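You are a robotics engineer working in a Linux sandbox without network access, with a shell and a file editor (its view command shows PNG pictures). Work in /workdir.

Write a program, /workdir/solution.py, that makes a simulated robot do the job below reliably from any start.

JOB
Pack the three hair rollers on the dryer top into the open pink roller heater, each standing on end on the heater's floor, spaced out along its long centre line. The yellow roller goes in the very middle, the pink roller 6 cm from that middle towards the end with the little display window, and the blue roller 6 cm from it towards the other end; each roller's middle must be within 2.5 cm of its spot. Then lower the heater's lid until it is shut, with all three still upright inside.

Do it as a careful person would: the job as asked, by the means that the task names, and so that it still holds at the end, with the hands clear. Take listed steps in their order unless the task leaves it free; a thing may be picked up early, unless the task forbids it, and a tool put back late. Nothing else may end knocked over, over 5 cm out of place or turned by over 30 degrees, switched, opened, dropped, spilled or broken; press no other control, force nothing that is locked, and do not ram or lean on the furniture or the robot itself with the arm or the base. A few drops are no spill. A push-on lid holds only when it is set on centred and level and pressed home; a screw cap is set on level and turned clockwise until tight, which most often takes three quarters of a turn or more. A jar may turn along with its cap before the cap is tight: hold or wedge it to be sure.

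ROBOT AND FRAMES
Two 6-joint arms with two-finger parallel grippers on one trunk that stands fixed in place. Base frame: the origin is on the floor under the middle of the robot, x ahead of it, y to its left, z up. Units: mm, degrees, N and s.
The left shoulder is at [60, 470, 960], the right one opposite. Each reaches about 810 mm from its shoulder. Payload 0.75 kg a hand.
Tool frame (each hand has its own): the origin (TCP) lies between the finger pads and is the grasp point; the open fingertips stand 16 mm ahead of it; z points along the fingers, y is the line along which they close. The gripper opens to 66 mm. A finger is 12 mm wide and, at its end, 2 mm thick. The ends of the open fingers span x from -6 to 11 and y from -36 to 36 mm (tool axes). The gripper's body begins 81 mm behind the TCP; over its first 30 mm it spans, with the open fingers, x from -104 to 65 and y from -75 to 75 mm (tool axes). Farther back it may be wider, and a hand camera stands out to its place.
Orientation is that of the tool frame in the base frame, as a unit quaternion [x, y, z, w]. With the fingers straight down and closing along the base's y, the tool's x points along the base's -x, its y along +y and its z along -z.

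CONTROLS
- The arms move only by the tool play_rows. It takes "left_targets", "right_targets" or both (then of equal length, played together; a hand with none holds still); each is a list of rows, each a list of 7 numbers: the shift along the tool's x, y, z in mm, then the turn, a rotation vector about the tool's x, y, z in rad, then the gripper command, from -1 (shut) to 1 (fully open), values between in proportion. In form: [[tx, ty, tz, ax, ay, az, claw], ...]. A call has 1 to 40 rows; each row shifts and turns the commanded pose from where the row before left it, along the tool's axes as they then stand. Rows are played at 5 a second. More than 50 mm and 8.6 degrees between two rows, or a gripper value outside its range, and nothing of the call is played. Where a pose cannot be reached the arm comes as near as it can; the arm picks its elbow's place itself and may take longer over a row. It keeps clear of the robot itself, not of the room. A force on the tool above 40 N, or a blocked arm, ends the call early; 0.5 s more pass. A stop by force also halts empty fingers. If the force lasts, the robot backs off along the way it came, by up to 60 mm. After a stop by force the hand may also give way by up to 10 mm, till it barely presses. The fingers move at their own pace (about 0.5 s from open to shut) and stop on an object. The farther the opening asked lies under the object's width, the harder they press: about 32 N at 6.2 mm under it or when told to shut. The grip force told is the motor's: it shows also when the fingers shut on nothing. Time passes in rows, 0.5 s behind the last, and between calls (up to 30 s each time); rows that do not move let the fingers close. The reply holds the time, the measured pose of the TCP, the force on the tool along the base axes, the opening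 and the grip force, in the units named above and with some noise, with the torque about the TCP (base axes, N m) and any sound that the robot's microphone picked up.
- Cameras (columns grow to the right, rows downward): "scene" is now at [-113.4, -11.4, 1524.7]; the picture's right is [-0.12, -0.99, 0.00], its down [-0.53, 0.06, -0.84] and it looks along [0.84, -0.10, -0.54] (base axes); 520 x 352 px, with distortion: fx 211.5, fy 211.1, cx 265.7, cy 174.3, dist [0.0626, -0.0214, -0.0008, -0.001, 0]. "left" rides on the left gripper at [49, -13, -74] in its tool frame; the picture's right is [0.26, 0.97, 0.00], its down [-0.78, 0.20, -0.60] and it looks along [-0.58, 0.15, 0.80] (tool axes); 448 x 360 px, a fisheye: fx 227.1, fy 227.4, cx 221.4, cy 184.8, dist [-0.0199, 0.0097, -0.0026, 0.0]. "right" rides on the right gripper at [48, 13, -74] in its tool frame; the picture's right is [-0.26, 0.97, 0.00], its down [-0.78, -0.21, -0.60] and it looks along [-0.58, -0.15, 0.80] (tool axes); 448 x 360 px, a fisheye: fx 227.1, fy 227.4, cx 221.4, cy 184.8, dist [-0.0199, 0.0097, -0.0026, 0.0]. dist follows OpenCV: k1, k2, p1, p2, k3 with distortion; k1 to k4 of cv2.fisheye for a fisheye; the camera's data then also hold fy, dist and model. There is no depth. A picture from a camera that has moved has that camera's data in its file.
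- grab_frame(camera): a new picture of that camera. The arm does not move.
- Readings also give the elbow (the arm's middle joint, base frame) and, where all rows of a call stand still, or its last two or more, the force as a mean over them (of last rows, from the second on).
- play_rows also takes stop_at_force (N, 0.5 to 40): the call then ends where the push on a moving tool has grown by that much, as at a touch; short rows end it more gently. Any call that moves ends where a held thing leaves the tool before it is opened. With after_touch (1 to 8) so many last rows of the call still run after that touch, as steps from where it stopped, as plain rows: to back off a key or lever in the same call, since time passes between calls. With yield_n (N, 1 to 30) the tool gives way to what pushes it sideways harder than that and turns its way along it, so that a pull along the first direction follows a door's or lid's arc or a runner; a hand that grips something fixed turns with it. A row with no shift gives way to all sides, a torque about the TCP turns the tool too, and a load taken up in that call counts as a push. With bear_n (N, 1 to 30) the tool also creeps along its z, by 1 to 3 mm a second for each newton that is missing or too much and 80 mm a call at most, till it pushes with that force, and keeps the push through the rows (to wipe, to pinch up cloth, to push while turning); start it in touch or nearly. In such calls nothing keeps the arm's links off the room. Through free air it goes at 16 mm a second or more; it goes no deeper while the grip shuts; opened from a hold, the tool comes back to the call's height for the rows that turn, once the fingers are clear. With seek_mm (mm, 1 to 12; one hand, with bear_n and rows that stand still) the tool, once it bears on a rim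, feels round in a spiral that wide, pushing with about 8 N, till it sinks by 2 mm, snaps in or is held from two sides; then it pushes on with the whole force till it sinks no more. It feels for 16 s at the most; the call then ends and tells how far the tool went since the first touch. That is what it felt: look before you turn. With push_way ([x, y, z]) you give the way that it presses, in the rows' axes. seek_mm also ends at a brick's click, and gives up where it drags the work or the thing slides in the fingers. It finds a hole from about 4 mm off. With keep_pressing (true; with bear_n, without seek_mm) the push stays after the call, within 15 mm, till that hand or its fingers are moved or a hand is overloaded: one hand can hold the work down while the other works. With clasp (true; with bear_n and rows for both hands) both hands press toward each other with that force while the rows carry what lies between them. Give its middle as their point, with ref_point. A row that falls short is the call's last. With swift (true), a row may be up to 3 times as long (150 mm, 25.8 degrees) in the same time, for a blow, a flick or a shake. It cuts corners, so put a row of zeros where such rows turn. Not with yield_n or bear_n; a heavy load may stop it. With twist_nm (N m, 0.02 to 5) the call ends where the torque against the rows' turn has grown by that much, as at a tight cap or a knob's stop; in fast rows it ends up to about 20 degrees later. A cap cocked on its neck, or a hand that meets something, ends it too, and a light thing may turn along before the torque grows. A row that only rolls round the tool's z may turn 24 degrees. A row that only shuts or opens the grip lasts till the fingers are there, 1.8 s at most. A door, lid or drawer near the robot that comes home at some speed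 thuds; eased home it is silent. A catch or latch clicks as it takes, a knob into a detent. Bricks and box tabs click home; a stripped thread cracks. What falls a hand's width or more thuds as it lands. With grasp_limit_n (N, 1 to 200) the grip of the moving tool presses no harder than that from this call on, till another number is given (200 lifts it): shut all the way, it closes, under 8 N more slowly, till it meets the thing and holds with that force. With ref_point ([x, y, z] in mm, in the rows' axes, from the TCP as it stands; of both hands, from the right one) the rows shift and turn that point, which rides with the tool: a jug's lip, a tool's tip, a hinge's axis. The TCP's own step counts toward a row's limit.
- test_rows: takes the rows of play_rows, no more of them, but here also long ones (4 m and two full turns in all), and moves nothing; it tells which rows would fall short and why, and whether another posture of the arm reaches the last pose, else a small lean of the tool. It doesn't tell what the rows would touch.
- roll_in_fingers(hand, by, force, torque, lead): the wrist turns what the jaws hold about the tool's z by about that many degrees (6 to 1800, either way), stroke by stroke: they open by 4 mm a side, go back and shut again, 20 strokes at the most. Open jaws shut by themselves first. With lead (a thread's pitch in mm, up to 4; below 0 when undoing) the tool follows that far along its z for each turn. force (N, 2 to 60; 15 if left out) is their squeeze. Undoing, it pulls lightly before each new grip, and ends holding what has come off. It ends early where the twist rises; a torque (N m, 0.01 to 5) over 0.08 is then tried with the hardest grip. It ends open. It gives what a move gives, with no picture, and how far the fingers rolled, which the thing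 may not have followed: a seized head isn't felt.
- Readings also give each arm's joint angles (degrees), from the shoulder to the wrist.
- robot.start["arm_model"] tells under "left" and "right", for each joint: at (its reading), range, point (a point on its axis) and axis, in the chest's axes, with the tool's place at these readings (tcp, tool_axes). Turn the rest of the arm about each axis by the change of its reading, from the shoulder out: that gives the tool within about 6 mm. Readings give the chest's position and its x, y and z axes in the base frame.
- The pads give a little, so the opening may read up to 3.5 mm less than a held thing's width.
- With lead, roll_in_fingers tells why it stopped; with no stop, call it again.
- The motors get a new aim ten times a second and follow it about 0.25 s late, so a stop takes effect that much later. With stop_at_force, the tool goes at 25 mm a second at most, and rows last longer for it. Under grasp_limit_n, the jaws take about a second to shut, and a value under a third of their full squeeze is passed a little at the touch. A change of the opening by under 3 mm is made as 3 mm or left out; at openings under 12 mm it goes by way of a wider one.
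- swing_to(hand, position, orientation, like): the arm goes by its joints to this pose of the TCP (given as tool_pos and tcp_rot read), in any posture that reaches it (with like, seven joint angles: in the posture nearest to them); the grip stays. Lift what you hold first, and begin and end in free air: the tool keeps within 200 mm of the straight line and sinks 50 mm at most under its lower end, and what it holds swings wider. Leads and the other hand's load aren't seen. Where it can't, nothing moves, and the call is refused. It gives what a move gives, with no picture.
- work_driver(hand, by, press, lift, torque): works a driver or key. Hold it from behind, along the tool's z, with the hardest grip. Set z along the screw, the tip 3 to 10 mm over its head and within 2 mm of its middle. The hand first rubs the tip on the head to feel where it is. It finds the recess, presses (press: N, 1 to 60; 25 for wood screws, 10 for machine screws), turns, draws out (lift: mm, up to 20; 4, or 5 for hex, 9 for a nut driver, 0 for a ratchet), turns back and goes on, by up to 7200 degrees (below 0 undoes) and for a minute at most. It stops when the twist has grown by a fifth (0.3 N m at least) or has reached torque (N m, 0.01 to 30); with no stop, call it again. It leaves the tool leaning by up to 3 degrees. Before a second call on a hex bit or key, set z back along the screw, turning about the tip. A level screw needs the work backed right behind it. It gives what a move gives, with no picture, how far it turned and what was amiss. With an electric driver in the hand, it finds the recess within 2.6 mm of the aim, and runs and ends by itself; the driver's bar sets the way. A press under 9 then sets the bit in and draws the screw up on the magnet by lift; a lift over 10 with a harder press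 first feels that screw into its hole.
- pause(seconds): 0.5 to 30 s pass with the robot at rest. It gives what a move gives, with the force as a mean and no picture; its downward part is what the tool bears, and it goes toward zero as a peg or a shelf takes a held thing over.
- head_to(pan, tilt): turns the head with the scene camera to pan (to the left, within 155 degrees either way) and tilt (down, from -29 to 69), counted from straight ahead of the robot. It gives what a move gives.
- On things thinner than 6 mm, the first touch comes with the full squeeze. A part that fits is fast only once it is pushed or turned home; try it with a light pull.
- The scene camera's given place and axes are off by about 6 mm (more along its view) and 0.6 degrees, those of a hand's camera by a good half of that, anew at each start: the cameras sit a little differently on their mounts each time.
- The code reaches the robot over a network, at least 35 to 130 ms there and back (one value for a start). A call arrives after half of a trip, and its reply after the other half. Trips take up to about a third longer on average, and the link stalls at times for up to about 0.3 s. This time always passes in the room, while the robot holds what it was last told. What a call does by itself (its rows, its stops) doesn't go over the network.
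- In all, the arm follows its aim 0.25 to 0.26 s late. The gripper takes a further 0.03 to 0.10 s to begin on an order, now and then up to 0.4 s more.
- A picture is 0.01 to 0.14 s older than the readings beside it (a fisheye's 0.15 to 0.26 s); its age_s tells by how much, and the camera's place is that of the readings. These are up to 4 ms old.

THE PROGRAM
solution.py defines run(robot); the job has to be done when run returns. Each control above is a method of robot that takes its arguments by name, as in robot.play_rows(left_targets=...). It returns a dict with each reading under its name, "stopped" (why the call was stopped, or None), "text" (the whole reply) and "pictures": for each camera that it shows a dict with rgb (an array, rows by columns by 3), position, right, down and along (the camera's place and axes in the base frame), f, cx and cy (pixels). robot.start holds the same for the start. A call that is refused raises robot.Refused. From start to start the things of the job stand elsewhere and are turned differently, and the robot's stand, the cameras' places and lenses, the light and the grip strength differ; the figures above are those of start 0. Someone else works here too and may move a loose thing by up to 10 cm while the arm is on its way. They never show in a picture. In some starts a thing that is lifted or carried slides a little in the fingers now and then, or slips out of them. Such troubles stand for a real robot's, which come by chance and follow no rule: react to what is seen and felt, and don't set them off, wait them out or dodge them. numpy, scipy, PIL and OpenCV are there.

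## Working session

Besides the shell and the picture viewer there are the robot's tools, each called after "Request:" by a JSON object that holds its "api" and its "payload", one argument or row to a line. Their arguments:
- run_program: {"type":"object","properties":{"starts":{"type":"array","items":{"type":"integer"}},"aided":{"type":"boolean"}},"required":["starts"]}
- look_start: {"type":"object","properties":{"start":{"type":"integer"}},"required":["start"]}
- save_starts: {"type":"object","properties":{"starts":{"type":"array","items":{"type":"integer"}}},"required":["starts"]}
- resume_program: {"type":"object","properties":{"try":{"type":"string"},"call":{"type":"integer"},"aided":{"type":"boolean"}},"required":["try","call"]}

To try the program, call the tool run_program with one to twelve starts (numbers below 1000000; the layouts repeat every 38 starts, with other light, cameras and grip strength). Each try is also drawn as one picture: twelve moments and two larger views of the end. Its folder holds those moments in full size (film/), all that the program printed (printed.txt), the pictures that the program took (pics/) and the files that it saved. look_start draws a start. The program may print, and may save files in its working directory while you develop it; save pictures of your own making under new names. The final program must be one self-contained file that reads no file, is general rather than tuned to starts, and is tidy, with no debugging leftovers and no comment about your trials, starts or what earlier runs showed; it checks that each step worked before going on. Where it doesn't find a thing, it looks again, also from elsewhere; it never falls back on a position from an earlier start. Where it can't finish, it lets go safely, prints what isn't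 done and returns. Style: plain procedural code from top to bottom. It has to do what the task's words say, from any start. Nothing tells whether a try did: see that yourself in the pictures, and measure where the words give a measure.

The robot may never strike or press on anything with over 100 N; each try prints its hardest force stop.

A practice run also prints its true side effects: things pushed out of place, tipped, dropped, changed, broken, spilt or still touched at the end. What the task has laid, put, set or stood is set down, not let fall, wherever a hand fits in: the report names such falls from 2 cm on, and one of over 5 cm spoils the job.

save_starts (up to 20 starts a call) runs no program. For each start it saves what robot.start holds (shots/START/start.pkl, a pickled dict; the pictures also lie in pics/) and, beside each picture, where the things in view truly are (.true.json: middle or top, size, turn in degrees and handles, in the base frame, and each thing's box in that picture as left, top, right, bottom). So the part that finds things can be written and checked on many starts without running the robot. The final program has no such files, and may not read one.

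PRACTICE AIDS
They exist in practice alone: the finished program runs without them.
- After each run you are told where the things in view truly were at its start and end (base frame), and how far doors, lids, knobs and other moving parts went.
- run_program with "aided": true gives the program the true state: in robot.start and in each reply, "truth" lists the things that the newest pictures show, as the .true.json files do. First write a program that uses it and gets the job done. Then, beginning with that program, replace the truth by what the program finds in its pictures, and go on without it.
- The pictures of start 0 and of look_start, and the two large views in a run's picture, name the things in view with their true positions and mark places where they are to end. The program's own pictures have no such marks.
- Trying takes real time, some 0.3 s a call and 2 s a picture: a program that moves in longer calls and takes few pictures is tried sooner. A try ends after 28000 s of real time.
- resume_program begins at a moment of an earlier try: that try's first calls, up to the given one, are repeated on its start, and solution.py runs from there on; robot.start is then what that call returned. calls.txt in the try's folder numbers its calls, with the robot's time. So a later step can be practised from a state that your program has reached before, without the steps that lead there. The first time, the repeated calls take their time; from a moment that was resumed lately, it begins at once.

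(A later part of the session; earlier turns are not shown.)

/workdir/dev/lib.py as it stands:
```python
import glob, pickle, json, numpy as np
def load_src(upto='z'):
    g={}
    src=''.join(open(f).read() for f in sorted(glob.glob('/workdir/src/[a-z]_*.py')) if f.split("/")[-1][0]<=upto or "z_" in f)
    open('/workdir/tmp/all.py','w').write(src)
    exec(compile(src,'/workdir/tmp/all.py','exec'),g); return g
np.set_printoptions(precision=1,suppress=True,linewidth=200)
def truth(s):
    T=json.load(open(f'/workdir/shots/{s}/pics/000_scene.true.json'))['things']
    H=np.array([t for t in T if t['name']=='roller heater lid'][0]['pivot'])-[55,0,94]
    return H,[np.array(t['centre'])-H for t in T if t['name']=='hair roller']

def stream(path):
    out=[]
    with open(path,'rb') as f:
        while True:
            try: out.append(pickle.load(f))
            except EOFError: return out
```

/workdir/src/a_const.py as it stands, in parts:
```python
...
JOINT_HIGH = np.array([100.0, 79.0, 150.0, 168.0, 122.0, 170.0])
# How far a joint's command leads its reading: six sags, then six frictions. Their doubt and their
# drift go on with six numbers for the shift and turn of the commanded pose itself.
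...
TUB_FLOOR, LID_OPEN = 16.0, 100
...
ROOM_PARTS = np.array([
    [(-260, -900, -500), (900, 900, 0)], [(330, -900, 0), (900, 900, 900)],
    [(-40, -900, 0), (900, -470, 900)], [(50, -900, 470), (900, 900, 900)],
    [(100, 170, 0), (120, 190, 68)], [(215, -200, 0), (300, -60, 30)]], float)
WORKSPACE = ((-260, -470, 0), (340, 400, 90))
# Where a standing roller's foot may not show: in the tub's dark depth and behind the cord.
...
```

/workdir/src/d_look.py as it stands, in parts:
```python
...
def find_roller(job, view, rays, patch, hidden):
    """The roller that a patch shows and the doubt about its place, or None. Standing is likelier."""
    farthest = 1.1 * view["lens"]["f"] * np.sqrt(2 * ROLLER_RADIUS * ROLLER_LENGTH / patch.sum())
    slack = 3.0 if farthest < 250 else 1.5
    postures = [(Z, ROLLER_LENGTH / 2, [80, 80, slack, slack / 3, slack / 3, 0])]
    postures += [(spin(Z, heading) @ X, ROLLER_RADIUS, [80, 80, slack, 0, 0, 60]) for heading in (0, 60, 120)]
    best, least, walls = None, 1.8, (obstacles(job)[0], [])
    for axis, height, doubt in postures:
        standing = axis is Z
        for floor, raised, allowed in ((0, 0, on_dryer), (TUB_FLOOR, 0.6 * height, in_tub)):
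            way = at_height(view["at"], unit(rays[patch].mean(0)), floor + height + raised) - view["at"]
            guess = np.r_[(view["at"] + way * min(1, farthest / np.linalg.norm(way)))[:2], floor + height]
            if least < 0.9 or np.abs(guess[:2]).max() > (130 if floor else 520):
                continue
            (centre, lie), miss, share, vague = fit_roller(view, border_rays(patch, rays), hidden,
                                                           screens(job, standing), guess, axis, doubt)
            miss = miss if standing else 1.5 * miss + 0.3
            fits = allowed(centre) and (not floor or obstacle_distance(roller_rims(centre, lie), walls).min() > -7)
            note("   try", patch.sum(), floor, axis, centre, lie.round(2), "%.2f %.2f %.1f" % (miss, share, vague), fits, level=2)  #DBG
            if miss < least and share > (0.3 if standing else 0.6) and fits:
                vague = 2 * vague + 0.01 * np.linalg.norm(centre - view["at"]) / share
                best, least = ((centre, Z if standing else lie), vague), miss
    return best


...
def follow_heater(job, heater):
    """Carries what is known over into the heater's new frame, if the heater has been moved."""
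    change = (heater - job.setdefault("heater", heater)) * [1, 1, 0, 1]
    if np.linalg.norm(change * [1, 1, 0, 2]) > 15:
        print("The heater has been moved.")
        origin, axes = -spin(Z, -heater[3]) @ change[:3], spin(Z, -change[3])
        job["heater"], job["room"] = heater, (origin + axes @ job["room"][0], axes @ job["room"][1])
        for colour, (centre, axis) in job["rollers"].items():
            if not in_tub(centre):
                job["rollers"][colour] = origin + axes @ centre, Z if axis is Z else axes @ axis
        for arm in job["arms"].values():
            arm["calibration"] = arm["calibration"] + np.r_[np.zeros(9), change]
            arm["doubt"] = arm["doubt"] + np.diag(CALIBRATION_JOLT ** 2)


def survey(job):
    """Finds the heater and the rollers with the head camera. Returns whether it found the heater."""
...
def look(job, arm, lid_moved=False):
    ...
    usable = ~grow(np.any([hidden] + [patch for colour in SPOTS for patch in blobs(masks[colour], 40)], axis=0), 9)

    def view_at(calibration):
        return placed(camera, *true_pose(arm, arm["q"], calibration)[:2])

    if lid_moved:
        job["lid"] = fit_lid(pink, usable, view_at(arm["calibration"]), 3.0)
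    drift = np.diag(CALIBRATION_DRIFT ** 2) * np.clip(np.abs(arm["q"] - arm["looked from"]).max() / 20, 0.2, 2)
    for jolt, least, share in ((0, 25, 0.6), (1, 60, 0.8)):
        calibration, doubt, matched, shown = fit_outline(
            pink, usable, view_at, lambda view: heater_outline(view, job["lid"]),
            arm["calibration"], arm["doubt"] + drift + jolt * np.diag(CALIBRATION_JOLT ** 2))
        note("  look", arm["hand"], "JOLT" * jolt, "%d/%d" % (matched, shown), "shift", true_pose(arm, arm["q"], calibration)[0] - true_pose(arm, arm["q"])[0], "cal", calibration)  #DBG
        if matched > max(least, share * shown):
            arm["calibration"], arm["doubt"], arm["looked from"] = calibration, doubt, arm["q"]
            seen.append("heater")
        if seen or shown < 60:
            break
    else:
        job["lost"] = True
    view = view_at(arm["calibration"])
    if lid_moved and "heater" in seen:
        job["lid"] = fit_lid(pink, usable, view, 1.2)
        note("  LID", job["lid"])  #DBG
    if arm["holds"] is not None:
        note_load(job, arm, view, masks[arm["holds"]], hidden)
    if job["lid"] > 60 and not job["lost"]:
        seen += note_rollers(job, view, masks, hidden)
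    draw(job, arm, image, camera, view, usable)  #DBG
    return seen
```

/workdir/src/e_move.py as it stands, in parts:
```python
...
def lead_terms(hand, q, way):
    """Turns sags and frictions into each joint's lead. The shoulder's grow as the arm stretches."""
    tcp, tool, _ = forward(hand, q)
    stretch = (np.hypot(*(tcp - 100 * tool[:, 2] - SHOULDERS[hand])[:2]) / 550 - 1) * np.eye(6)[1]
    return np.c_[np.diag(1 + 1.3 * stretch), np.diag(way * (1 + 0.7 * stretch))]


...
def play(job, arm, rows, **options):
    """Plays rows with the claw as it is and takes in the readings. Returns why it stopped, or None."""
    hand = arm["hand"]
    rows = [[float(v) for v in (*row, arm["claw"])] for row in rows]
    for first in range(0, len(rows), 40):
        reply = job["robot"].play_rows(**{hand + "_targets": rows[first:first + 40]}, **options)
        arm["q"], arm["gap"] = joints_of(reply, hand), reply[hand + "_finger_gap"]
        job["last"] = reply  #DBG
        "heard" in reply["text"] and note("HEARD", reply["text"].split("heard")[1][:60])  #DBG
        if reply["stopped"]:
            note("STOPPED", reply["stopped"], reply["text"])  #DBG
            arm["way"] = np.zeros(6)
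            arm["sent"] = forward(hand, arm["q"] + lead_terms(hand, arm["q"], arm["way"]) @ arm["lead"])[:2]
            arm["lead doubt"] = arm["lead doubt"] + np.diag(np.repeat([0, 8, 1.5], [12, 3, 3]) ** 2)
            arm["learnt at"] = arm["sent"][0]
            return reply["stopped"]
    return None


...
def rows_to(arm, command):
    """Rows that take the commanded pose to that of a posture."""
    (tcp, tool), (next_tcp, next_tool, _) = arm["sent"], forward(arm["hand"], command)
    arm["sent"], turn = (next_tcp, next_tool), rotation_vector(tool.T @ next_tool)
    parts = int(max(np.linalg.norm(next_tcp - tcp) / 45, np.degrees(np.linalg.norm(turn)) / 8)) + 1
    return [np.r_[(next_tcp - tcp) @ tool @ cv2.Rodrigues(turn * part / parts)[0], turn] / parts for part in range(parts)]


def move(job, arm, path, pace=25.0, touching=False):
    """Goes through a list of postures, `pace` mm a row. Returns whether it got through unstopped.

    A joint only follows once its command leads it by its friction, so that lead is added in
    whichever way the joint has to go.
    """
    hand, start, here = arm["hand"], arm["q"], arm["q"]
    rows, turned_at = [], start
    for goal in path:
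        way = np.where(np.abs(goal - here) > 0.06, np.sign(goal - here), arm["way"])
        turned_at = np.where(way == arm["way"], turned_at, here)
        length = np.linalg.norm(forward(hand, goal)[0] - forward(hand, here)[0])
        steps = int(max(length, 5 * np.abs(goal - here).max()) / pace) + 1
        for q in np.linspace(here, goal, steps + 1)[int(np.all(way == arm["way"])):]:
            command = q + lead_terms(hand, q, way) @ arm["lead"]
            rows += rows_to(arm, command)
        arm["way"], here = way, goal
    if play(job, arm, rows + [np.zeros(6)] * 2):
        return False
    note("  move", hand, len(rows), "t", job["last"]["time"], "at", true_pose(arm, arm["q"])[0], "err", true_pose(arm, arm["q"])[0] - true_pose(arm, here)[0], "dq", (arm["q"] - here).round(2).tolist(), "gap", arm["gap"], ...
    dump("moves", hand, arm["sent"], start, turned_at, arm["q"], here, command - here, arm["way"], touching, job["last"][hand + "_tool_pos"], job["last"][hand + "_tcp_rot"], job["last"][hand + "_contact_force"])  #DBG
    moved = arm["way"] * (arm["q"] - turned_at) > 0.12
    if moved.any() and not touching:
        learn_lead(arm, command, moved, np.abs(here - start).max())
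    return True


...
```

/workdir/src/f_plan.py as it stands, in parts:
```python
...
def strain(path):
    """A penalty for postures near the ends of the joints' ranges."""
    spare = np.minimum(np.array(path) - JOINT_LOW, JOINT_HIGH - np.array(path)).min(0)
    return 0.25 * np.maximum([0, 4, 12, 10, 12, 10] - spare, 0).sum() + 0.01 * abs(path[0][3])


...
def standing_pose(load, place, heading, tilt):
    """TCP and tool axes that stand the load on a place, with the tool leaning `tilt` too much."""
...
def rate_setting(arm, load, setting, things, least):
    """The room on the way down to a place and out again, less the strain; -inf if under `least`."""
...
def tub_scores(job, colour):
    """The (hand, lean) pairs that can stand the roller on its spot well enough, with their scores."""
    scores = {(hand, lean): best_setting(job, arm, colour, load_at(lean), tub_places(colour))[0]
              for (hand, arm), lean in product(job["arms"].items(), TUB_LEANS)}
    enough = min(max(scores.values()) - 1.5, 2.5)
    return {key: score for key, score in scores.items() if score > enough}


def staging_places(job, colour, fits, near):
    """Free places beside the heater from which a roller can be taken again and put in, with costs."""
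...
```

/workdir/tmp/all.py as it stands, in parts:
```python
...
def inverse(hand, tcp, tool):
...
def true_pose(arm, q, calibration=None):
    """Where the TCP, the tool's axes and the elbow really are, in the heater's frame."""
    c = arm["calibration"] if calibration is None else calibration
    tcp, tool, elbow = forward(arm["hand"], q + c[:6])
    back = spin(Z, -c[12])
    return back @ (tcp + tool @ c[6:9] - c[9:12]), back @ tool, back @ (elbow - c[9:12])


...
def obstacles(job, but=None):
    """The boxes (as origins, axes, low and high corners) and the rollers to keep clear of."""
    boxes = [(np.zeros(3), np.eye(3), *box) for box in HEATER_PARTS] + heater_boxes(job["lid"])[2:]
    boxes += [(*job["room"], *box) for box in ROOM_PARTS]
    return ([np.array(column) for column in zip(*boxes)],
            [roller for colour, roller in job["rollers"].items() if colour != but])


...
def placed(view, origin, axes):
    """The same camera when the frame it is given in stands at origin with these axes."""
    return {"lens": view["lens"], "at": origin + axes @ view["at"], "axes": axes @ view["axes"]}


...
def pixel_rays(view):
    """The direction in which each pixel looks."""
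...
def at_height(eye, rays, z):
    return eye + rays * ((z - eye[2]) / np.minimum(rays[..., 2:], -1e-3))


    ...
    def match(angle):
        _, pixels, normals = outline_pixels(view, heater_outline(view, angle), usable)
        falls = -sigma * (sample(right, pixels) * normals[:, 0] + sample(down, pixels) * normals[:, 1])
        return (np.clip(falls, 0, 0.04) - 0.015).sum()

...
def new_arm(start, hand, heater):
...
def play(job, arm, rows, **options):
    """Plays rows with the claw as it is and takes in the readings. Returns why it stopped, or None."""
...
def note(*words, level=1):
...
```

```bash
cd /workdir && export OMP_NUM_THREADS=1 && python3 - <<'E'
import sys; sys.path.insert(0,'dev'); from ed import sub
sub('d_look.py','share > (0.3 if standing else 0.6)','share > (0.25 if standing else 0.6)')
sub('d_look.py','((0, 25, 0.6), (1, 60, 0.8))','((0, 25, 0.48), (1, 60, 0.75))')
sub('d_look.py','''    else:
        job["lost"] = True
    view =''','''    else:
        before = job["heater"]
        job["lost"] = not survey(job) or job["heater"] is not before
    view =''')
sub('d_look.py','np.linalg.norm(change * [1, 1, 0, 2]) > 15','np.linalg.norm(change * [1, 1, 0, 2]) > 10')
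sub('a_const.py','''# How far a joint's command''','''STRETCHED_ELBOW = 36.0
# How far a joint's command''')
sub('e_move.py','''def move(job, arm, path''','''def stairs(here, goal, way, pace):
    """Postures and ways, row by row, in which the shoulder and the elbow take turns to move.

    When these two move against each other on a stretched arm, their frictions add up to a force
    reading that stops the call. The joint that raises the hand goes first; the other rests.
    """
    first, second = np.eye(6)[[1, 2] if way[1] < 0 else [2, 1]]
    postures = np.linspace(here, goal, int(abs(goal[2] - here[2]) * 12 / pace) + 2)
    for a, b in zip(postures, postures[1:]):
        half = b + (a - b) * second
        yield from [(q, way * (1 - second)) for q in (a, half, half)]
        yield from [(q, way * (1 - first)) for q in (half, b)]


def move(job, arm, path''')
sub('e_move.py','''        for q in np.linspace(here, goal, steps + 1)[int(np.all(way == arm["way"])):]:
            command = q + lead_terms(hand, q, way) @ arm["lead"]
            rows += rows_to(arm, command)
        arm["way"], here = way, goal
''','''        postures = np.linspace(here, goal, steps + 1)
        for a, b in zip(postures, postures[1:]):
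            if way[1] * way[2] < 0 and min(a[2], b[2]) < STRETCHED_ELBOW:
                strides = list(stairs(a, b, way, pace))
            else:
                strides = [(b, way)] if np.all(way == leading) else [(a, way), (b, way)]
            for q, leading in strides:
                rows += rows_to(arm, q + lead_terms(hand, q, leading) @ arm["lead"])
        arm["way"], here = way, goal
    command = here + lead_terms(hand, here, arm["way"]) @ arm["lead"]
''')
sub('e_move.py','''    rows, turned_at = [], start
''','''    rows, turned_at, leading = [], start, None
''')
E
cat > dev/brief.sh <<'E'
#!/bin/bash
# compact story of a run
awk '/^  move/{if(match($0,/err \[[^]]*\]/)) e=substr($0,RSTART+4,RLENGTH-4); t=$5; next}
/^  look/{l=($3=="JOLT")?"J"$4:$3; next}
/^  saw/{s=s substr($2,1,1); if($0~/LYING/)s=s"!L"; next}
/^  load/{ld=" ld"$(NF-2); next}
/LOAD CH/{ld=ld"*"; next}
/\(dbg/{gsub(/\)/,"",$2); printf "{%s %s %s%s}",$2,l,s,ld; s="";ld=""; next}
/^  (travel|mount|expected|lid scan)/{next}
/^(left|right|chest|head|stops|stopped)/{next}
/^  gap/{if($2==0||$2==39){printf "<g%s e%s>",$4,e}; next}
/^plan/{p=$0; sub(/.*grasps/,"",p); next}
/^PICK/{printf "\nt%.0f %s",t,$0; s=""; next}
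{printf " |%s ",substr($0,1,60); s=""}' runs/$1/log.txt | sed 's/  */ /g; s/\[ /[/g; s/array//g; s/ }/}/g' | uniq -c -f1 | sed 's/^ *1 //' | cut -c1-900 | head -${2:-22}; echo
E
python3 - <<'E'
import sys,glob,json; sys.path.insert(0,'/workdir/dev')
from lib import *; g=load_src('g'); globals().update(g)
L={l[0]:l for l in stream('runs/012_start7/looks.pkl')}
_,arm,rollers,camera,lid=L[21]; left=L[9][1]
job={'arms':{'left':left,'right':arm},'rollers':dict(rollers),'vague':{},'lid':100.,'room':(np.zeros(3),np.eye(3)),'lost':False}
fits=tub_scores(job,'yellow'); P=staging_places(job,'yellow',fits,np.array([164,-122,90]))
print(fits); print(*P,sep='\n')
th=obstacles(job,'yellow')
for h in range(-90,91,10):
    p=standing_pose(arm['load'],P[0][0],h,0); c=arm['calibration']
    print(h,rate_setting(arm,arm['load'],(P[0][0],h,0),th,-99),inverse('right',p[0]+c[9:12],p[1]))
E
```

```text
{('left', 20): np.float64(3.63717512256802), ('left', 25): np.float64(4.245877485395018), ('left', 30): np.float64(2.920820630299338)}
(array([ 25., 170.,   0.]), np.float64(10.687845753701396))
(array([-30., 170.,   0.]), np.float64(11.089148287738606))
(array([ 25., 225.,   0.]), np.float64(11.43296482620336))
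(array([-85., 170.,   0.]), np.float64(11.58032410740968))
(array([-140., -170.,    0.]), np.float64(11.782582393044503))
(array([-30., 225.,   0.]), np.float64(11.784887391467619))
(array([-140.,  170.,    0.]), np.float64(12.140670878157866))
(array([-85., 225.,   0.]), np.float64(12.22345401020791))
(array([-140.,  225.,    0.]), np.float64(12.73234757546394))
(array([  25., -170.,    0.]), np.float64(22.382357026140287))
(array([  25., -225.,    0.]), np.float64(22.74667981388439))
(array([ -30., -170.,    0.]), np.float64(23.129936101584185))
(array([ -30., -225.,    0.]), np.float64(23.415424570972107))
(array([ -85., -170.,    0.]), np.float64(23.908788175381215))
(array([ -85., -225.,    0.]), np.float64(24.140923809972843))
(array([-140., -225.,    0.]), np.float64(24.898022560176706))
-90 -inf [ 61.6  81.2   0.  -29.  136.2 137.2]
-80 -inf [ 62.9  81.    0.  -34.8 131.8 127. ]
-70 -inf [ 64.1  80.9   0.  -39.2 126.6 117.8]
-60 -inf [ 65.1  80.7   0.  -42.3 121.  109.6]
-50 -inf [ 65.9  80.5   0.  -44.4 114.9 102. ]
-40 -inf [ 66.5  80.2   0.  -45.5 108.5  94.7]
-30 -inf [ 66.8  79.9   0.  -45.7 101.9  87.6]
-20 -inf [ 66.9  79.6   0.  -45.   95.2  80.5]
-10 -inf [ 66.6  79.3   0.  -43.4  88.3  73. ]
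0 -inf [ 66.   79.    0.  -40.7  81.6  65. ]
10 -inf [ 65.1  78.6   0.  -36.8  75.1  56.3]
20 -inf [ 63.8  78.4   0.  -31.5  69.2  46.5]
30 -inf [ 62.2  78.1   0.  -24.7  64.   35.4]
40 -inf [ 60.3  77.9   0.  -16.4  60.1  23.1]
50 -inf [58.3 77.8  0.  -6.9 57.8  9.6]
60 -inf [56.2 77.8  0.   3.2 57.4 -4.4]
70 -inf [ 54.1  77.9   0.   13.   59.  -18.2]
80 -inf [ 52.2  78.    0.   21.8  62.4 -31. ]
90 -inf [ 50.5  78.3   0.   29.1  67.1 -42.5]
```

```bash
cd /workdir && export OMP_NUM_THREADS=1 && python3 - <<'E'
import sys,glob,json; sys.path.insert(0,'/workdir/dev')
from lib import *; g=load_src('g'); globals().update(g)
L={l[0]:l for l in stream('runs/012_start7/looks.pkl')}
_,arm,rollers,camera,lid=L[23]
v=placed(camera,*true_pose(arm,arm['q'])[:2]); R=pixel_rays(v)
for x,y in ((1436,1020),(1436,1100),(1440,1180),(1448,1250),(1520,1252),(1600,1236)):
    print(at_height(v['at'],R[int((y-1006)/1.4),int((x-1254)/1.4)],0))
_,arm,rollers,camera,lid=L[21]; left=L[9][1]
job={'arms':{'left':left,'right':arm},'rollers':dict(rollers),'vague':{},'lid':100.,'room':(np.zeros(3),np.eye(3)),'lost':False}
th=obstacles(job,'yellow')
for pl in ([-140,-170,0.],[-145,-80,0.]):
  pl=np.array(pl)
  for h in range(-90,91,20):
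    p=standing_pose(arm['load'],pl,h,0); c=arm['calibration']
    print(h,'%.1f'%rate_setting(arm,arm['load'],(pl,h,0),th,-99),inverse('right',p[0]+c[9:12],p[1]))
E
```

```text
[-188.4  -98.6    0. ]
[-191. -153.    0.]
[-197. -239.    0.]
[-205.8 -394.3    0. ]
[-105.  -454.3    0. ]
[  22.8 -451.4    0. ]
-90 -inf [ 60.   58.5  34.2 -25.6 125.2 142.3]
-70 7.1 [ 64.   50.   49.8 -33.  111.3 130.5]
-50 7.1 [ 67.3  41.3  65.  -39.1  96.4 120.8]
-30 7.0 [ 69.1  32.6  79.3 -44.9  80.8 111.9]
-10 7.0 [ 69.   24.1  92.3 -50.3  64.2 102.4]
10 6.9 [ 66.1  16.5 102.9 -54.1  46.3  90.2]
30 5.5 [ 59.8  10.9 110.2 -50.3  27.2  69.1]
50 -inf [ 51.    8.6 112.9  -3.   13.7   3.6]
70 5.0 [ 42.1  10.6 110.5  49.2  25.9 -66.8]
90 7.0 [ 35.6  16.1 103.5  54.2  45.  -89.1]
-90 -inf [ 64.4  77.1   0.  -29.  141.1 137.9]
-70 -inf [ 68.2  76.6   0.  -39.7 132.5 118.3]
-50 6.3 [ 71.2  62.9  25.9 -40.7 112.4 112.4]
-30 7.0 [ 73.1  49.2  51.2 -43.4  91.7 106.6]
-10 7.0 [ 73.4  38.9  69.1 -47.2  72.9  98.4]
10 7.0 [ 71.6  30.4  82.8 -50.1  54.   87.7]
30 7.0 [ 67.1  24.   92.4 -47.9  35.   70.4]
50 -inf [ 60.3  20.7  97.2 -22.7  19.1  29. ]
70 4.3 [ 52.8  21.2  96.4  33.6  22.2 -43.9]
90 7.0 [ 46.5  25.4  90.4  49.4  39.7 -75.8]
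```

```bash
cd /workdir && export OMP_NUM_THREADS=1 && python3 - <<'E'
import sys; sys.path.insert(0,'dev'); from ed import sub
sub('f_plan.py','''spare, 0).sum() + 0.01 * abs(path[0][3])''','''spare, 0).sum() + np.abs(path[0][3:]) @ [0.01, 0, 0.004]''')
sub('e_move.py','''note("STOPPED", reply["stopped"], reply["text"])''','''note("STOPPED", reply["stopped"][:70], reply["time"], arm["q"], reply[hand + "_contact_force"])''')
sub('a_const.py','[(-260, -900, -500), (900, 900, 0)]','[(-220, -900, -500), (900, 900, 0)]')
sub('a_const.py','WORKSPACE = ((-260,','WORKSPACE = ((-220,')
E
python3 dev/build.py
```

```text
1454 lines
```

Request:
{"api": "run_program", "payload": {
  "starts": [7,9,20]
}}

```text
start 7: the program ran to its end; ended at 435 s after 135 calls; force stops 0; side effects: none; picture: runs/013_start7/film.png
truly, at the start (base frame, mm): hair roller middle [372.0, 249.0, 945.0], turned -56.0 degrees; hair roller middle [654.0, -82.0, 945.0], turned -34.0 degrees; hair roller middle [572.0, -132.0, 945.0], turned -90.0 degrees; roller heater lid middle [556.0, 40.0, 1067.0], turned to 100.0 degrees (shut 0.0, open 100.0); lip balm middle [600.0, 220.0, 948.0], turned -90.0 degrees
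truly, at the end (base frame, mm): hair roller middle [492.0, 91.0, 961.0], turned -4.0 degrees; hair roller middle [495.0, 36.0, 961.0], turned -26.0 degrees; hair roller middle [490.0, -7.0, 961.0], turned -133.0 degrees; roller heater lid middle [486.0, 40.0, 1010.0], turned to -0.0 degrees (shut 0.0, open 100.0); roller heater start button middle [414.0, -35.0, 955.0], slid to -0.0 (shut 0.0, open 3.0); roller heater middle [470.0, 40.0, 959.0], turned -90.0 degrees; roller heater cord middle [690.0, -44.0, 931.0]; roller heater plug middle [740.0, -124.0, 929.0], turned 69.0 degrees; lip balm middle [600.0, 220.0, 948.0], turned -90.0 degrees; dryer lint screen middle [760.0, -317.0, 880.0], slid to -0.0 (shut 0.0, open 200.0)
truly, parts that move: roller heater lid turns from 0 (shut) to 100 (open) degrees: 100 at the start, -0 to 100 on the way, -0 at the end; roller heater start button slides from 0 (shut) to 3 (open) mm: -0 at the start, -0 to -0 on the way, -0 at the end; dryer heat dial turns from 0 (shut) to 110 (open) degrees: 110 at the start, 110 to 110 on the way, 110 at the end; dryer cycle dial turns from 0 (shut) to 240 (open) degrees: 0 at the start, 0 to 0 on the way, 0 at the end; dryer lint screen slides from 0 (shut) to 200 (open) mm: -0 at the start, -0 to -0 on the way, -0 at the end; dryer start button slides from 0 (shut) to 3 (open) mm: -0 at the start, -0 to -0 on the way, -0 at the end; washer start button slides from 0 (shut) to 3 (open) mm: -0 at the start, -0 to -0 on the way, -0 at the end
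Done: the rollers are packed and the lid is shut.

start 9: the program ran to its end; ended at 664 s after 197 calls; force stops 4, the hardest at 40 N; side effects: none; picture: runs/013_start9/film.png
truly, at the start (base frame, mm): hair roller middle [430.0, 190.0, 945.0], turned -86.0 degrees; hair roller middle [656.0, -26.0, 945.0], turned -119.0 degrees; hair roller middle [531.0, -125.0, 945.0], turned 30.0 degrees; roller heater lid middle [556.0, 40.0, 1067.0], turned to 100.0 degrees (shut 0.0, open 100.0); lip balm middle [600.0, 220.0, 948.0], turned -90.0 degrees
truly, at the end (base frame, mm): hair roller middle [492.0, 90.0, 961.0], turned -32.0 degrees; hair roller middle [491.0, 36.0, 961.0], turned -155.0 degrees; hair roller middle [489.0, -15.0, 961.0], turned -14.0 degrees; roller heater lid middle [556.0, 40.0, 1067.0], turned to 100.0 degrees (shut 0.0, open 100.0); lip balm middle [600.0, 220.0, 948.0], turned -90.0 degrees
truly, parts that move: roller heater lid turns from 0 (shut) to 100 (open) degrees: 100 at the start, 100 to 100 on the way, 100 at the end; roller heater start button slides from 0 (shut) to 3 (open) mm: -0 at the start, -0 to -0 on the way, -0 at the end; dryer lint screen slides from 0 (shut) to 200 (open) mm: -0 at the start, -0 to -0 on the way, -0 at the end; dryer heat dial turns from 0 (shut) to 110 (open) degrees: 110 at the start, 110 to 110 on the way, 110 at the end; dryer start button slides from 0 (shut) to 3 (open) mm: -0 at the start, -0 to -0 on the way, -0 at the end; dryer cycle dial turns from 0 (shut) to 240 (open) degrees: 0 at the start, 0 to 0 on the way, 0 at the end
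Not done: the lid is not shut.

start 20: the program ran to its end; ended at 254 s after 106 calls; force stops 0; side effects: none; picture: runs/013_start20/film.png
truly, at the start (base frame, mm): hair roller middle [363.0, 4.0, 945.0], turned -12.0 degrees; roller heater top [490.0, -160.0, 931.0], turned -90.0 degrees; hair roller middle [505.0, -334.0, 945.0], turned -142.0 degrees; roller heater lid middle [556.0, -160.0, 1067.0], turned to 100.0 degrees (shut 0.0, open 100.0); roller heater start button middle [414.0, -235.0, 955.0], slid to -0.0 (shut 0.0, open 3.0); roller heater middle [470.0, -160.0, 959.0], turned -90.0 degrees; washer lid middle [570.0, 551.0, 910.0], turned to -0.0 degrees (shut 0.0, open 100.0)
truly, at the end (base frame, mm): hair roller middle [493.0, -107.0, 961.0], turned -44.0 degrees; roller heater top [490.0, -160.0, 931.0], turned -90.0 degrees; roller heater lid middle [486.0, -160.0, 1010.0], turned to -0.0 degrees (shut 0.0, open 100.0); roller heater start button middle [414.0, -235.0, 955.0], slid to -0.0 (shut 0.0, open 3.0); roller heater middle [470.0, -160.0, 959.0], turned -90.0 degrees; washer lid middle [570.0, 551.0, 910.0], turned to -0.0 degrees (shut 0.0, open 100.0)
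truly, parts that move: roller heater lid turns from 0 (shut) to 100 (open) degrees: 100 at the start, -0 to 100 on the way, -0 at the end; roller heater start button slides from 0 (shut) to 3 (open) mm: -0 at the start, -0 to -0 on the way, -0 at the end; washer lid turns from 0 (shut) to 100 (open) degrees: -0 at the start, -0 to -0 on the way, -0 at the end; dryer lint screen slides from 0 (shut) to 200 (open) mm: -0 at the start, -0 to -0 on the way, -0 at the end; dryer heat dial turns from 0 (shut) to 110 (open) degrees: 110 at the start, 110 to 110 on the way, 110 at the end; dryer start button slides from 0 (shut) to 3 (open) mm: -0 at the start, -0 to -0 on the way, -0 at the end; dryer cycle dial turns from 0 (shut) to 240 (open) degrees: 0 at the start, 0 to 0 on the way, 0 at the end
Done: the rollers are packed and the lid is shut.
```

```bash
cd /workdir && for r in 7 9 20; do echo "=== $r"; bash dev/brief.sh 013_start$r; done; grep -B3 STOPPED runs/013_start9/log.txt | cut -c1-200
```

```text
=== 7
 |scene [493.4 38.7 911.4 0.3] 178 180 {1 136/155 bpyb}{2 152/154 p}
t10 PICK pink left 25 [0.3 -0.2 -0.9] 50 [-119.7 208. 33.4]{3 55/55 p}{4 50/50 p}
t19 PICK pink left 25 [0.3 -0.3 -0.9] 50 [-136. 152.7 30.6]{5 77/80 p}{6 72/77 p}<g30.7 e[1.1 -1.4 0.4]>{7 23/24 ld0.26} |setting 5.7 (([0., 52., 16.]), 10, 0) {8 74/74 b ld0.45}{9 43/43 ld0.58}<g38.6 e[0.4 -0.8 1.9]>{10 110/110 bp}{11 155/164 bp}{12 162/162}
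t125 PICK blue right 30 [0.4 0.3 -0.9] 50 [80.8 -172.3 29.7]{13 0/0 by}{14 0/0 by}<g30.7 e[0.6 0.5 0.4]>{15 0/0 ld0.19} |setting -0.2 (([0., -49., 16.]), 0, 3) {16 78/78 p ld0.14}{17 25/30 p ld0.14}<g38.6 e[-1.7 1.8 1.2]>{18 91/92 b}
t210 PICK yellow right 55 [0.5 0.7 -0.6] 50 [169.6 -120.5 31.6]{19 14/43 y}{20 1/31 y}<g30.7 e[-0.8 0.5 0.4]>{21 9/29 ld0.25} |setting -5.3 (([-140., 170., 0.]), 70, 0) {22 0/0 ld0.16}{23 0/0 ld0.22}<g38.6 e[0.4 0.5 0.6]>{24 67/70 y}
t291 PICK yellow left 25 [0.3 -0.3 -0.9] 50 [-140.5 173.6 31.3]{25 86/87 py}{26 81/82 y}<g30.7 e[-0.1 -1.1 -2.1]>{27 21/22 ld0.18} |setting 3.3 (([5., -4., 16.]), -50, 0) {28 101/102 bp ld0.40}{29 58/65 p ld0.49}<g38.6 e[-0.7 -0.4 2.8]>{30 118/121 bpy}{31 121/139 bpy}{32 92/109 b} | LID 8 {33 134/146}<g0.0 e[1.7 -0.6 0.5]> | pressed, short by 3.5 | LID 1 {34 97/138} | NO ROUTE 33.12067849085487 

=== 9
 |scene [489.5 35. 914. 0.4] 185 186 |scene [489.5 34.9 914.3 0.4] 185 186 {1 138/144 bpb}{2 164/164 bp}{3 22/23 by}{4 142/156 bp}{5 164/164 p}
t59 PICK pink left 25 [0.3 -0.3 -0.9] 50 [-61.6 149.5 32.2]{6 99/103 p}{7 101/101 p}<g30.2 e[0.8 0.4 0.3]>{8 95/97 ld0.38} |setting 4.6 (([0., 49., 16.]), 10, 0) {9 59/59 ld0.65}{10 31/32 ld0.33}<g38.9 e[-0. 1. 3.]>{11 90/90 bp}
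t154 PICK blue right 40 [0.5 0.4 -0.8] 50 [40.2 -162.1 30.3]{12 60/65 by}{13 0/0 by}<g29.6 e[0.4 0.2 1.4]>{14 0/0 y ld0.32} |setting 0.4 (([0., -49., 16.]), 0, -3) {15 74/76 ld0.29}{16 26/27 p ld0.16} |STOPPED stopped in row 10 (right hand): the force on the too |setting 0.7 (([0., -56., 16.]), -10, 0) {17 75/75 p ld0.10}{18 39/40 p ld0.51} |STOPPED stopped in row 9 (right hand): the force on the tool <g39.7 e[-0.7 1. 0.8]> |STOPPED stopped in row 1 (right hand): the force on the tool {19 92/94 b}
t235 PICK yellow right 70 [0.3 0.9 -0.3] 50 [162.5 -64.8 29.3] |STOPPED stopped in row 13 (right hand): the force on the too 
t235 PICK yellow right 70 [0.3 0.9 -0.3] 50 [162.5 -64.8 29.3]{20 7/35} |scene [489.3 34.9 914.4 0.4] 185 186 {21 25/26 bpy}
t300 PICK yellow right 70 [0.3 0.9 -0.3] 50 [163.2 -69.5 29.1]{22 4/34 y}
t310 PICK yellow right 65 [0.3 0.8 -0.4] 50 [159.7 -84.8 29.6]{23 2/35 y}
t315 PICK yellow right 70 [0.3 0.9 -0.3] 50 [166.3 -64.9 28.5]{24 7/33 y}
t320 PICK yellow right 55 [0.5 0.7 -0.6] 50 [148.2 -117.8 31.1]{25 0/0 py}
t327 PICK yellow right 70 [0.3 0.9 -0.3] 50 [168.2 -60.9 26.4]{26 5/34 y}{27 5/23 y}<g29.9 e[-0.6 0.2 2.8]>{28 50/57 ld0.22} |setting -7.1 (([-140., 170., 0.]), 40, 0) {29 11/32 ld0.24}{30 7/28 ld0.38}<g38.9 e[-0.8 0.9 3.5]>{31 23/29 y}
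t417 PICK yellow left 25 [0.3 -0.3 -0.9] 50 [-138.2 174.2 31.9]{32 100/102 py}{33 110/110 y}<g29.9 e[1.3 -1.4 -1. ]>{34 28/28 p ld0.33} |setting 3.2 (([0., -4., 16.]), -50, -3) {35 82/82 bp ld0.36}{36 60/68 p ld0.39}<g38.9 e[0.5 -0.6 2.9]>{37 98/100 py}{38 126/140 y}{39 132/133 bpy} | NO ROUTE 31.300586874458617 | LID 100 {40 144/153 b} | NO ROUTE 31.300586874458617 | LID 101 {41 149/152 b} | NO ROUTE 31.081782187148775 | LID 100 {42 147/152 b} | NO ROUTE 31.300586874458617 | LID 101 {43 148/151 b} | NO ROUTE 31.081782187148775 | LID 101 {44 147/151 b} | NO ROUTE 31.081782187148775 | LID 101 {45 147/149 b}

=== 20
 |scene [484.4 -162.4 911.6 -0.4] 186 187 |scene [484.3 -162.4 911.6 -0.3] 185 187 {1 144/149 bpbp}{2 143/143 bp}{3 34/36 y}
t13 PICK pink right 25 [0.3 0.3 -0.9] 50 [-128.4 163.6 32.2]{4 61/61 p}{5 59/60 p}<g30.2 e[-0.2 0.3 0.3]>{6 68/72 ld0.43} |setting 6.1 (([0., 52., 16.]), 20, 0) {7 64/64 ld0.58}{8 41/41 ld0.52}<g39.1 e[2.1 0.6 3.3]>{9 91/92 bp}
t54 PICK blue right 25 [0.4 0.1 -0.9] 50 [16.2 -175.4 29.5]{10 19/23 b}{11 0/0 b}<g30.2 e[-0.2 -1. -0.6]>{12 19/21 ld0.21} |setting 5.8 (([0., -52., 16.]), -10, 0) {13 75/76 p ld0.21}{14 35/37 p ld0.33}<g39.1 e[-0. 1.4 2.3]>{15 94/94 bp}
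t88 PICK yellow right 45 [0.3 0.7 -0.7] 50 [176.9 -73.5 29.7]{16 7/26 y}{17 8/25 y}<g30.4 e[0.9 -0.8 -0.3]>{18 11/23 ld0.36} |setting -2.1 (([25., -170., 0.]), 40, 0) {19 47/59 ld0.23}{20 0/0 ld0.39}<g39.3 e[0.2 1.8 2. ]>{21 89/99 y}
t135 PICK yellow right 25 [0.4 0.1 -0.9] 50 [24.5 -167.9 32.1]{22 0/0 bpy}{23 0/0 y}<g30.8 e[-0.8 1.1 0.2]>{24 22/22 b ld0.24} |setting 3.8 (([5., 0., 16.]), 50, -3) {25 96/96 bp ld0.34}{26 74/79 b ld0.21}<g38.8 e[0.9 0.6 2.2]>{27 102/103 by}{28 123/130 by}{29 126/127 bpy}{30 82/107 py} | LID 8 {31 93/129}<g0.0 e[1.2 -0.4 -0.7]> | pressed, short by 1.0 | LID 1 {32 101/133}

  load z 69 moved [0.  0.6 0.3] tilt 0.1 miss 0.16 share 0.12
  saw pink [-3.7 42.7 51.2]  +-5.3 
  (dbg 16)
STOPPED stopped in row 10 (right hand): the force on the tool passed its limit 218.4 [ 55.8  57.6  23.1 -29.9  76.9  60.6] [0.2, 0.3, 1.1]
--
  saw pink [-0.7 47.  49.1]  +-14.5 (kept)
  (dbg 18)
  move right 23 t 234.9 at [  0.5 -55.   84.6] err [-0.7  1.   0.8] dq [0.12, 0.05, -0.2, -0.05, 0.05, -0.11] gap 29.6 F [14.5, 22.9, 7.7]
STOPPED stopped in row 9 (right hand): the force on the tool passed its limit  245.8 [ 57.3  60.1  23.2 -36.2  80.1  72. ] [-16.5, -23.3, -8.6]
  gap 39 -> 39.7 0.0
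STOPPED stopped in row 1 (right hand): the force on the tool passed its limit  256.3 [ 63.7  55.4  18.1 -37.5  90.5  70.7] [4.4, 9.8, 3.7]
--
PICK yellow right 70 [ 0.3  0.9 -0.3] 50 [162.5 -64.8  29.3]
  gap 50 -> 49.6 0.1
  travel 2 vias, enough 22
STOPPED stopped in row 13 (right hand): the force on the tool passed its limit 264.2 [ 63.5  51.3  20.  -30.1  92.7  60.4] [-14.2, -29.3, -14.7]
```

```bash
cd /workdir && export OMP_NUM_THREADS=1 && cat dev/probe.py && cat > dev/p20.py <<'E'


def run(robot):
    global STRETCHED_ELBOW, stairs
    job = {"robot": robot, "arms": {}, "rollers": {}, "vague": {}, "hints": {}, "lid": LID_OPEN,
           "room": (np.zeros(3), np.eye(3)), "lost": True}
    arm = new_arm(robot.start, "right", np.array([490, 40, 915, 0.]))
    def Q(e): return np.array([57, 58 - e / 2, e, -32, 85, 62.])
    def F(): return np.linalg.norm(job["last"]["right_contact_force"])
    move(job, arm, [Q(60)]); move(job, arm, [Q(45)]); move(job, arm, [Q(55)]); move(job, arm, [Q(38)])
    base = stairs
    def mk(rest, pre, holds):
        def st(here, goal, way, pace):
            first, second = np.eye(6)[[1, 2] if way[1] < 0 else [2, 1]]
            postures = np.linspace(here, goal, int(abs(goal[2] - here[2]) * 12 / pace) + 2)
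            w1, w2 = way * (1 - (1 + pre) * second), way * (1 - (1 + pre) * first)
            for a, b in zip(postures, postures[1:]):
                half = b + (a - b) * second
                yield from [(a, way * (1 - first - second))] * rest
                yield from [(q, w1) for q in (a, half) + (half,) * holds]
                yield from [(half, way * (1 - first - second))] * rest
                yield from [(q, w2) for q in (half, b) + (b,) * holds]
        return st
    for name, zone, st, pace in (("cont9", 0, base, 9), ("cont2", 0, base, 2), ("stair", 36, base, 9), ("rest", 36, mk(1, 0, 1), 12), ("hold", 36, mk(0, 0, 1), 12)):
        STRETCHED_ELBOW, stairs = zone, st
        out = []
        for e in (28, 22, 17, 22, 28, 36):
            ok = move(job, arm, [Q(e)], pace=pace)
            out.append("%d:%s%.0f(%.1f)" % (e, "" if ok else "STOP", F(), arm["q"][2]))
        print(name, *out)
    STRETCHED_ELBOW, stairs = 36, mk(1, 0, 1)
    move(job, arm, [Q(23)], pace=20)
    q = arm["q"].copy()
    for w in ((0, 0), (0.8, 0), (0, 0), (-0.8, 0), (0, 0), (0, 0.8), (0, 0), (0, -0.8), (0, 0)):
        play(job, arm, rows_to(arm, q + lead_terms("right", q, np.r_[0, w, 0, 0, 0]) @ arm["lead"]) + [np.zeros(6)] * 3)
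        print(w, job["last"]["right_contact_force"], (arm["q"] - q).round(2).tolist())
    print(arm["lead"].round(2).tolist())
E
python3 dev/probe.py dev/p20.py
```

```text
import glob,sys
fs=sorted(glob.glob('/workdir/src/[a-z]_*.py'))
src=''.join(open(f).read() for f in fs)+'\n\n'+open(sys.argv[1]).read()
open('/workdir/solution.py','w').write(src); compile(src,'solution.py','exec')
```

Request:
{"api": "run_program", "payload": {
  "starts": [9],
  "aided": true
}}

```text
start 9: the program ran to its end; ended at 285 s after 59 calls; force stops 1, the hardest at 40 N; side effects: none; picture: runs/014_start9/film.png
truly, at the start (base frame, mm): hair roller middle [430.0, 190.0, 945.0], turned -86.0 degrees; hair roller middle [656.0, -26.0, 945.0], turned -119.0 degrees; hair roller middle [531.0, -125.0, 945.0], turned 30.0 degrees; roller heater lid middle [556.0, 40.0, 1067.0], turned to 100.0 degrees (shut 0.0, open 100.0); lip balm middle [600.0, 220.0, 948.0], turned -90.0 degrees
truly, at the end (base frame, mm): hair roller middle [430.0, 190.0, 945.0], turned -86.0 degrees; roller heater top [490.0, 40.0, 931.0], turned -90.0 degrees; hair roller middle [531.0, -125.0, 945.0], turned 30.0 degrees; roller heater lid middle [556.0, 40.0, 1067.0], turned to 100.0 degrees (shut 0.0, open 100.0); roller heater start button middle [414.0, -35.0, 955.0], slid to -0.0 (shut 0.0, open 3.0); roller heater middle [470.0, 40.0, 959.0], turned -90.0 degrees; roller heater cord middle [681.0, -53.0, 932.0]; lip balm middle [600.0, 220.0, 948.0], turned -90.0 degrees; roller heater plug middle [740.0, -124.0, 929.0], turned 85.0 degrees; dryer heat dial middle [873.0, 75.0, 999.0], turned to 110.0 degrees (shut 0.0, open 110.0)
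truly, parts that move: roller heater lid turns from 0 (shut) to 100 (open) degrees: 100 at the start, 100 to 100 on the way, 100 at the end; roller heater start button slides from 0 (shut) to 3 (open) mm: -0 at the start, -0 to -0 on the way, -0 at the end; dryer lint screen slides from 0 (shut) to 200 (open) mm: -0 at the start, -0 to -0 on the way, -0 at the end; dryer heat dial turns from 0 (shut) to 110 (open) degrees: 110 at the start, 110 to 110 on the way, 110 at the end
cont9 28:35(27.6) 22:37(21.3) 17:36(16.7) 22:27(21.9) 28:38(27.5) 36:34(36.2)
cont2 28:36(28.1) 22:25(21.2) 17:18(15.9) 22:STOP3(22.3) 28:30(27.7) 36:35(36.1)
stair 28:6(27.9) 22:12(20.5) 17:13(16.4) 22:34(21.5) 28:30(28.7) 36:12(35.9)
rest 28:8(27.8) 22:12(21.5) 17:32(17.0) 22:24(21.7) 28:28(28.2) 36:15(35.4)
hold 28:21(28.0) 22:17(21.1) 17:23(17.8) 22:26(20.8) 28:16(27.9) 36:20(35.6)
(0, 0) [-13.9, -22.4, -15.6] [0.0, 0.0, -1.1, 0.1, 0.8, -0.4]
(0.8, 0) [-1.4, -1.2, 3.2] [0.0, 0.1, -1.2, 0.1, 0.7, -0.4]
(0, 0) [-17.7, -26.2, -17.1] [0.0, 0.0, -1.9, 0.3, 1.2, -0.6]
(-0.8, 0) [14.4, 24.8, 12.1] [-0.1, 0.1, -0.7, 0.3, 0.2, -0.2]
(0, 0) [11.3, 19.1, 11.7] [-0.1, 0.1, -0.5, 0.3, 0.3, -0.3]
(0, 0.8) [-1.8, -3.7, -3.8] [-0.1, 0.1, -0.3, 0.3, 0.1, -0.3]
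(0, 0) [-10.9, -17.3, -14.2] [-0.1, 0.1, -0.3, 0.3, 0.4, -0.4]
(0, -0.8) [9.0, 15.4, 9.0] [-0.1, 0.1, -0.6, 0.3, 0.2, -0.4]
(0, 0) [-3.0, -4.7, -5.1] [-0.1, 0.1, -0.6, 0.3, 0.2, -0.4]
[-0.01, -1.52, -0.36, -0.02, -0.0, -0.03, 0.07, 1.2, 0.27, 0.06, 0.08, 0.07]
```

```bash
cd /workdir && for r in 012_start9 013_start9 014_start9; do awk '/^STOPPED/{print substr($0,1,170); n=2; next} /^  move/&&n>0{print substr($0,1,190); n--}' runs/$r/log.txt; done; grep -h "^stopped in row" runs/012_start9/log.txt | cut -c1-400
```

```text
STOPPED stopped in row 4 (right hand): the force on the tool passed its limit at 40 N (the readings are from after the stop); the commanded pose is now the measured one t
  move right 5 t 122.1 at [-13.1 -51.7 160.7] err [ 1.1  1.9 -3.1] dq [-0.01, 1.44, -2.2, 0.12, 0.91, -0.71] gap 29.6 F [-1.9, -4.3, -10.2]
  move right 14 t 126.4 at [  0.3 -56.7  95.3] err [-1.3 -0.2 -2.5] dq [0.13, -0.75, 1.94, -0.19, -0.89, 0.69] gap 29.6 F [-11.5, -18.1, -4.3]
STOPPED stopped in row 6 (right hand): the force on the tool passed its limit at 40 N (the readings are from after the stop); the commanded pose is now the measured one t
  move right 5 t 131.5 at [-15.8 -53.7 160.8] err [-1.8  0.  -3. ] dq [0.18, 0.11, 0.25, -0.08, 0.37, -0.06] gap 29.6 F [-0.1, -1.6, -10.4]
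  move right 13 t 135.7 at [  4.7 -55.5  99.6] err [3.  1.  1.8] dq [-0.21, 0.34, -0.87, 0.05, -0.34, -0.35] gap 29.6 F [-4.3, -4.1, 1.9]
STOPPED stopped in row 7 (right hand): the force on the tool passed its limit at 40 N (the readings are from after the stop); the commanded pose is now the measured one t
STOPPED stopped in row 7 (right hand): the force on the tool passed its limit at 40 N (the readings are from after the stop); the commanded pose is now the measured one t
  move right 18 t 151.3 at [-140.9 -165.1  100.9] err [ 0.5  1.9 -3.9] dq [0.01, 0.84, -0.64, 0.07, 0.2, 0.02] gap 29.6 F [5.5, 8.0, -3.4]
  move right 7 t 153.9 at [-140.2 -171.9   82.1] err [-0.9  0.3  0.9] dq [0.18, -0.19, 0.19, -0.15, -0.07, -0.06] gap 29.6 F [13.0, 25.0, 2.7]
STOPPED stopped in row 10 (right hand): the force on the tool passed its limit 218.4 [ 55.8  57.6  23.1 -29.9  76.9  60.6] [0.2, 0.3, 1.1]
  move right 4 t 221.0 at [-12.4 -52.1 161.8] err [ 1.7  1.2 -3. ] dq [-0.11, -0.19, 1.01, 0.06, -1.06, 0.1] gap 29.6 F [16.8, 24.5, 5.3]
  move right 12 t 224.9 at [ -0.6 -57.2  93.1] err [-1.9 -1.1 -5.8] dq [0.06, 0.11, 0.67, 0.15, 0.3, 0.01] gap 29.6 F [-19.7, -30.9, -9.2]
STOPPED stopped in row 9 (right hand): the force on the tool passed its limit  245.8 [ 57.3  60.1  23.2 -36.2  80.1  72. ] [-16.5, -23.3, -8.6]
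STOPPED stopped in row 1 (right hand): the force on the tool passed its limit  256.3 [ 63.7  55.4  18.1 -37.5  90.5  70.7] [4.4, 9.8, 3.7]
STOPPED stopped in row 13 (right hand): the force on the tool passed its limit 264.2 [ 63.5  51.3  20.  -30.1  92.7  60.4] [-14.2, -29.3, -14.7]
  move right 87 t 288.8 at [ 139.9 -142.2   73.2] err [ 1.5 -3.1 -6.1] dq [-0.29, 0.42, -0.06, -0.68, 0.13, -0.29] gap 49.6 F [-24.6, -8.9, 0.5]
  move right 41 t 299.9 at [  73.7 -181.7  165.9] err [-0.8  2.5 -0.4] dq [0.39, 0.31, -0.52, -0.45, 0.26, 0.76] gap 49.6 F [-14.1, -9.4, -5.9]
STOPPED stopped in row 18 (right hand): the force on the tool passed its limit 39.4 [ 57.   47.   22.3 -32.1  84.5  61.9] [-1.2, -1.4, -2.0]
  move right 16 t 43.6 at [-31.9 -89.6 198.3] err [ 1.   2.7 -4.2] dq [0.0, 0.61, -0.31, 0.2, -0.2, 0.2] gap 66.1 F [16.4, 23.2, 8.6]
  move right 22 t 49.0 at [ -44.8 -111.3  192.4] err [-0.5 -1.4  0.2] dq [0.0, -0.09, 0.09, -0.1, 0.3, -0.6] gap 66.1 F [18.2, 27.3, 13.2]
stopped in row 4 (right hand): the force on the tool passed its limit at 40 N (the readings are from after the stop); the commanded pose is now the measured one
stopped in row 6 (right hand): the force on the tool passed its limit at 40 N (the readings are from after the stop); the commanded pose is now the measured one
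stopped in row 7 (right hand): the force on the tool passed its limit at 40 N (the readings are from after the stop); the commanded pose is now the measured one
stopped in row 7 (right hand): the force on the tool passed its limit at 40 N (the readings are from after the stop); the commanded pose is now the measured one
```

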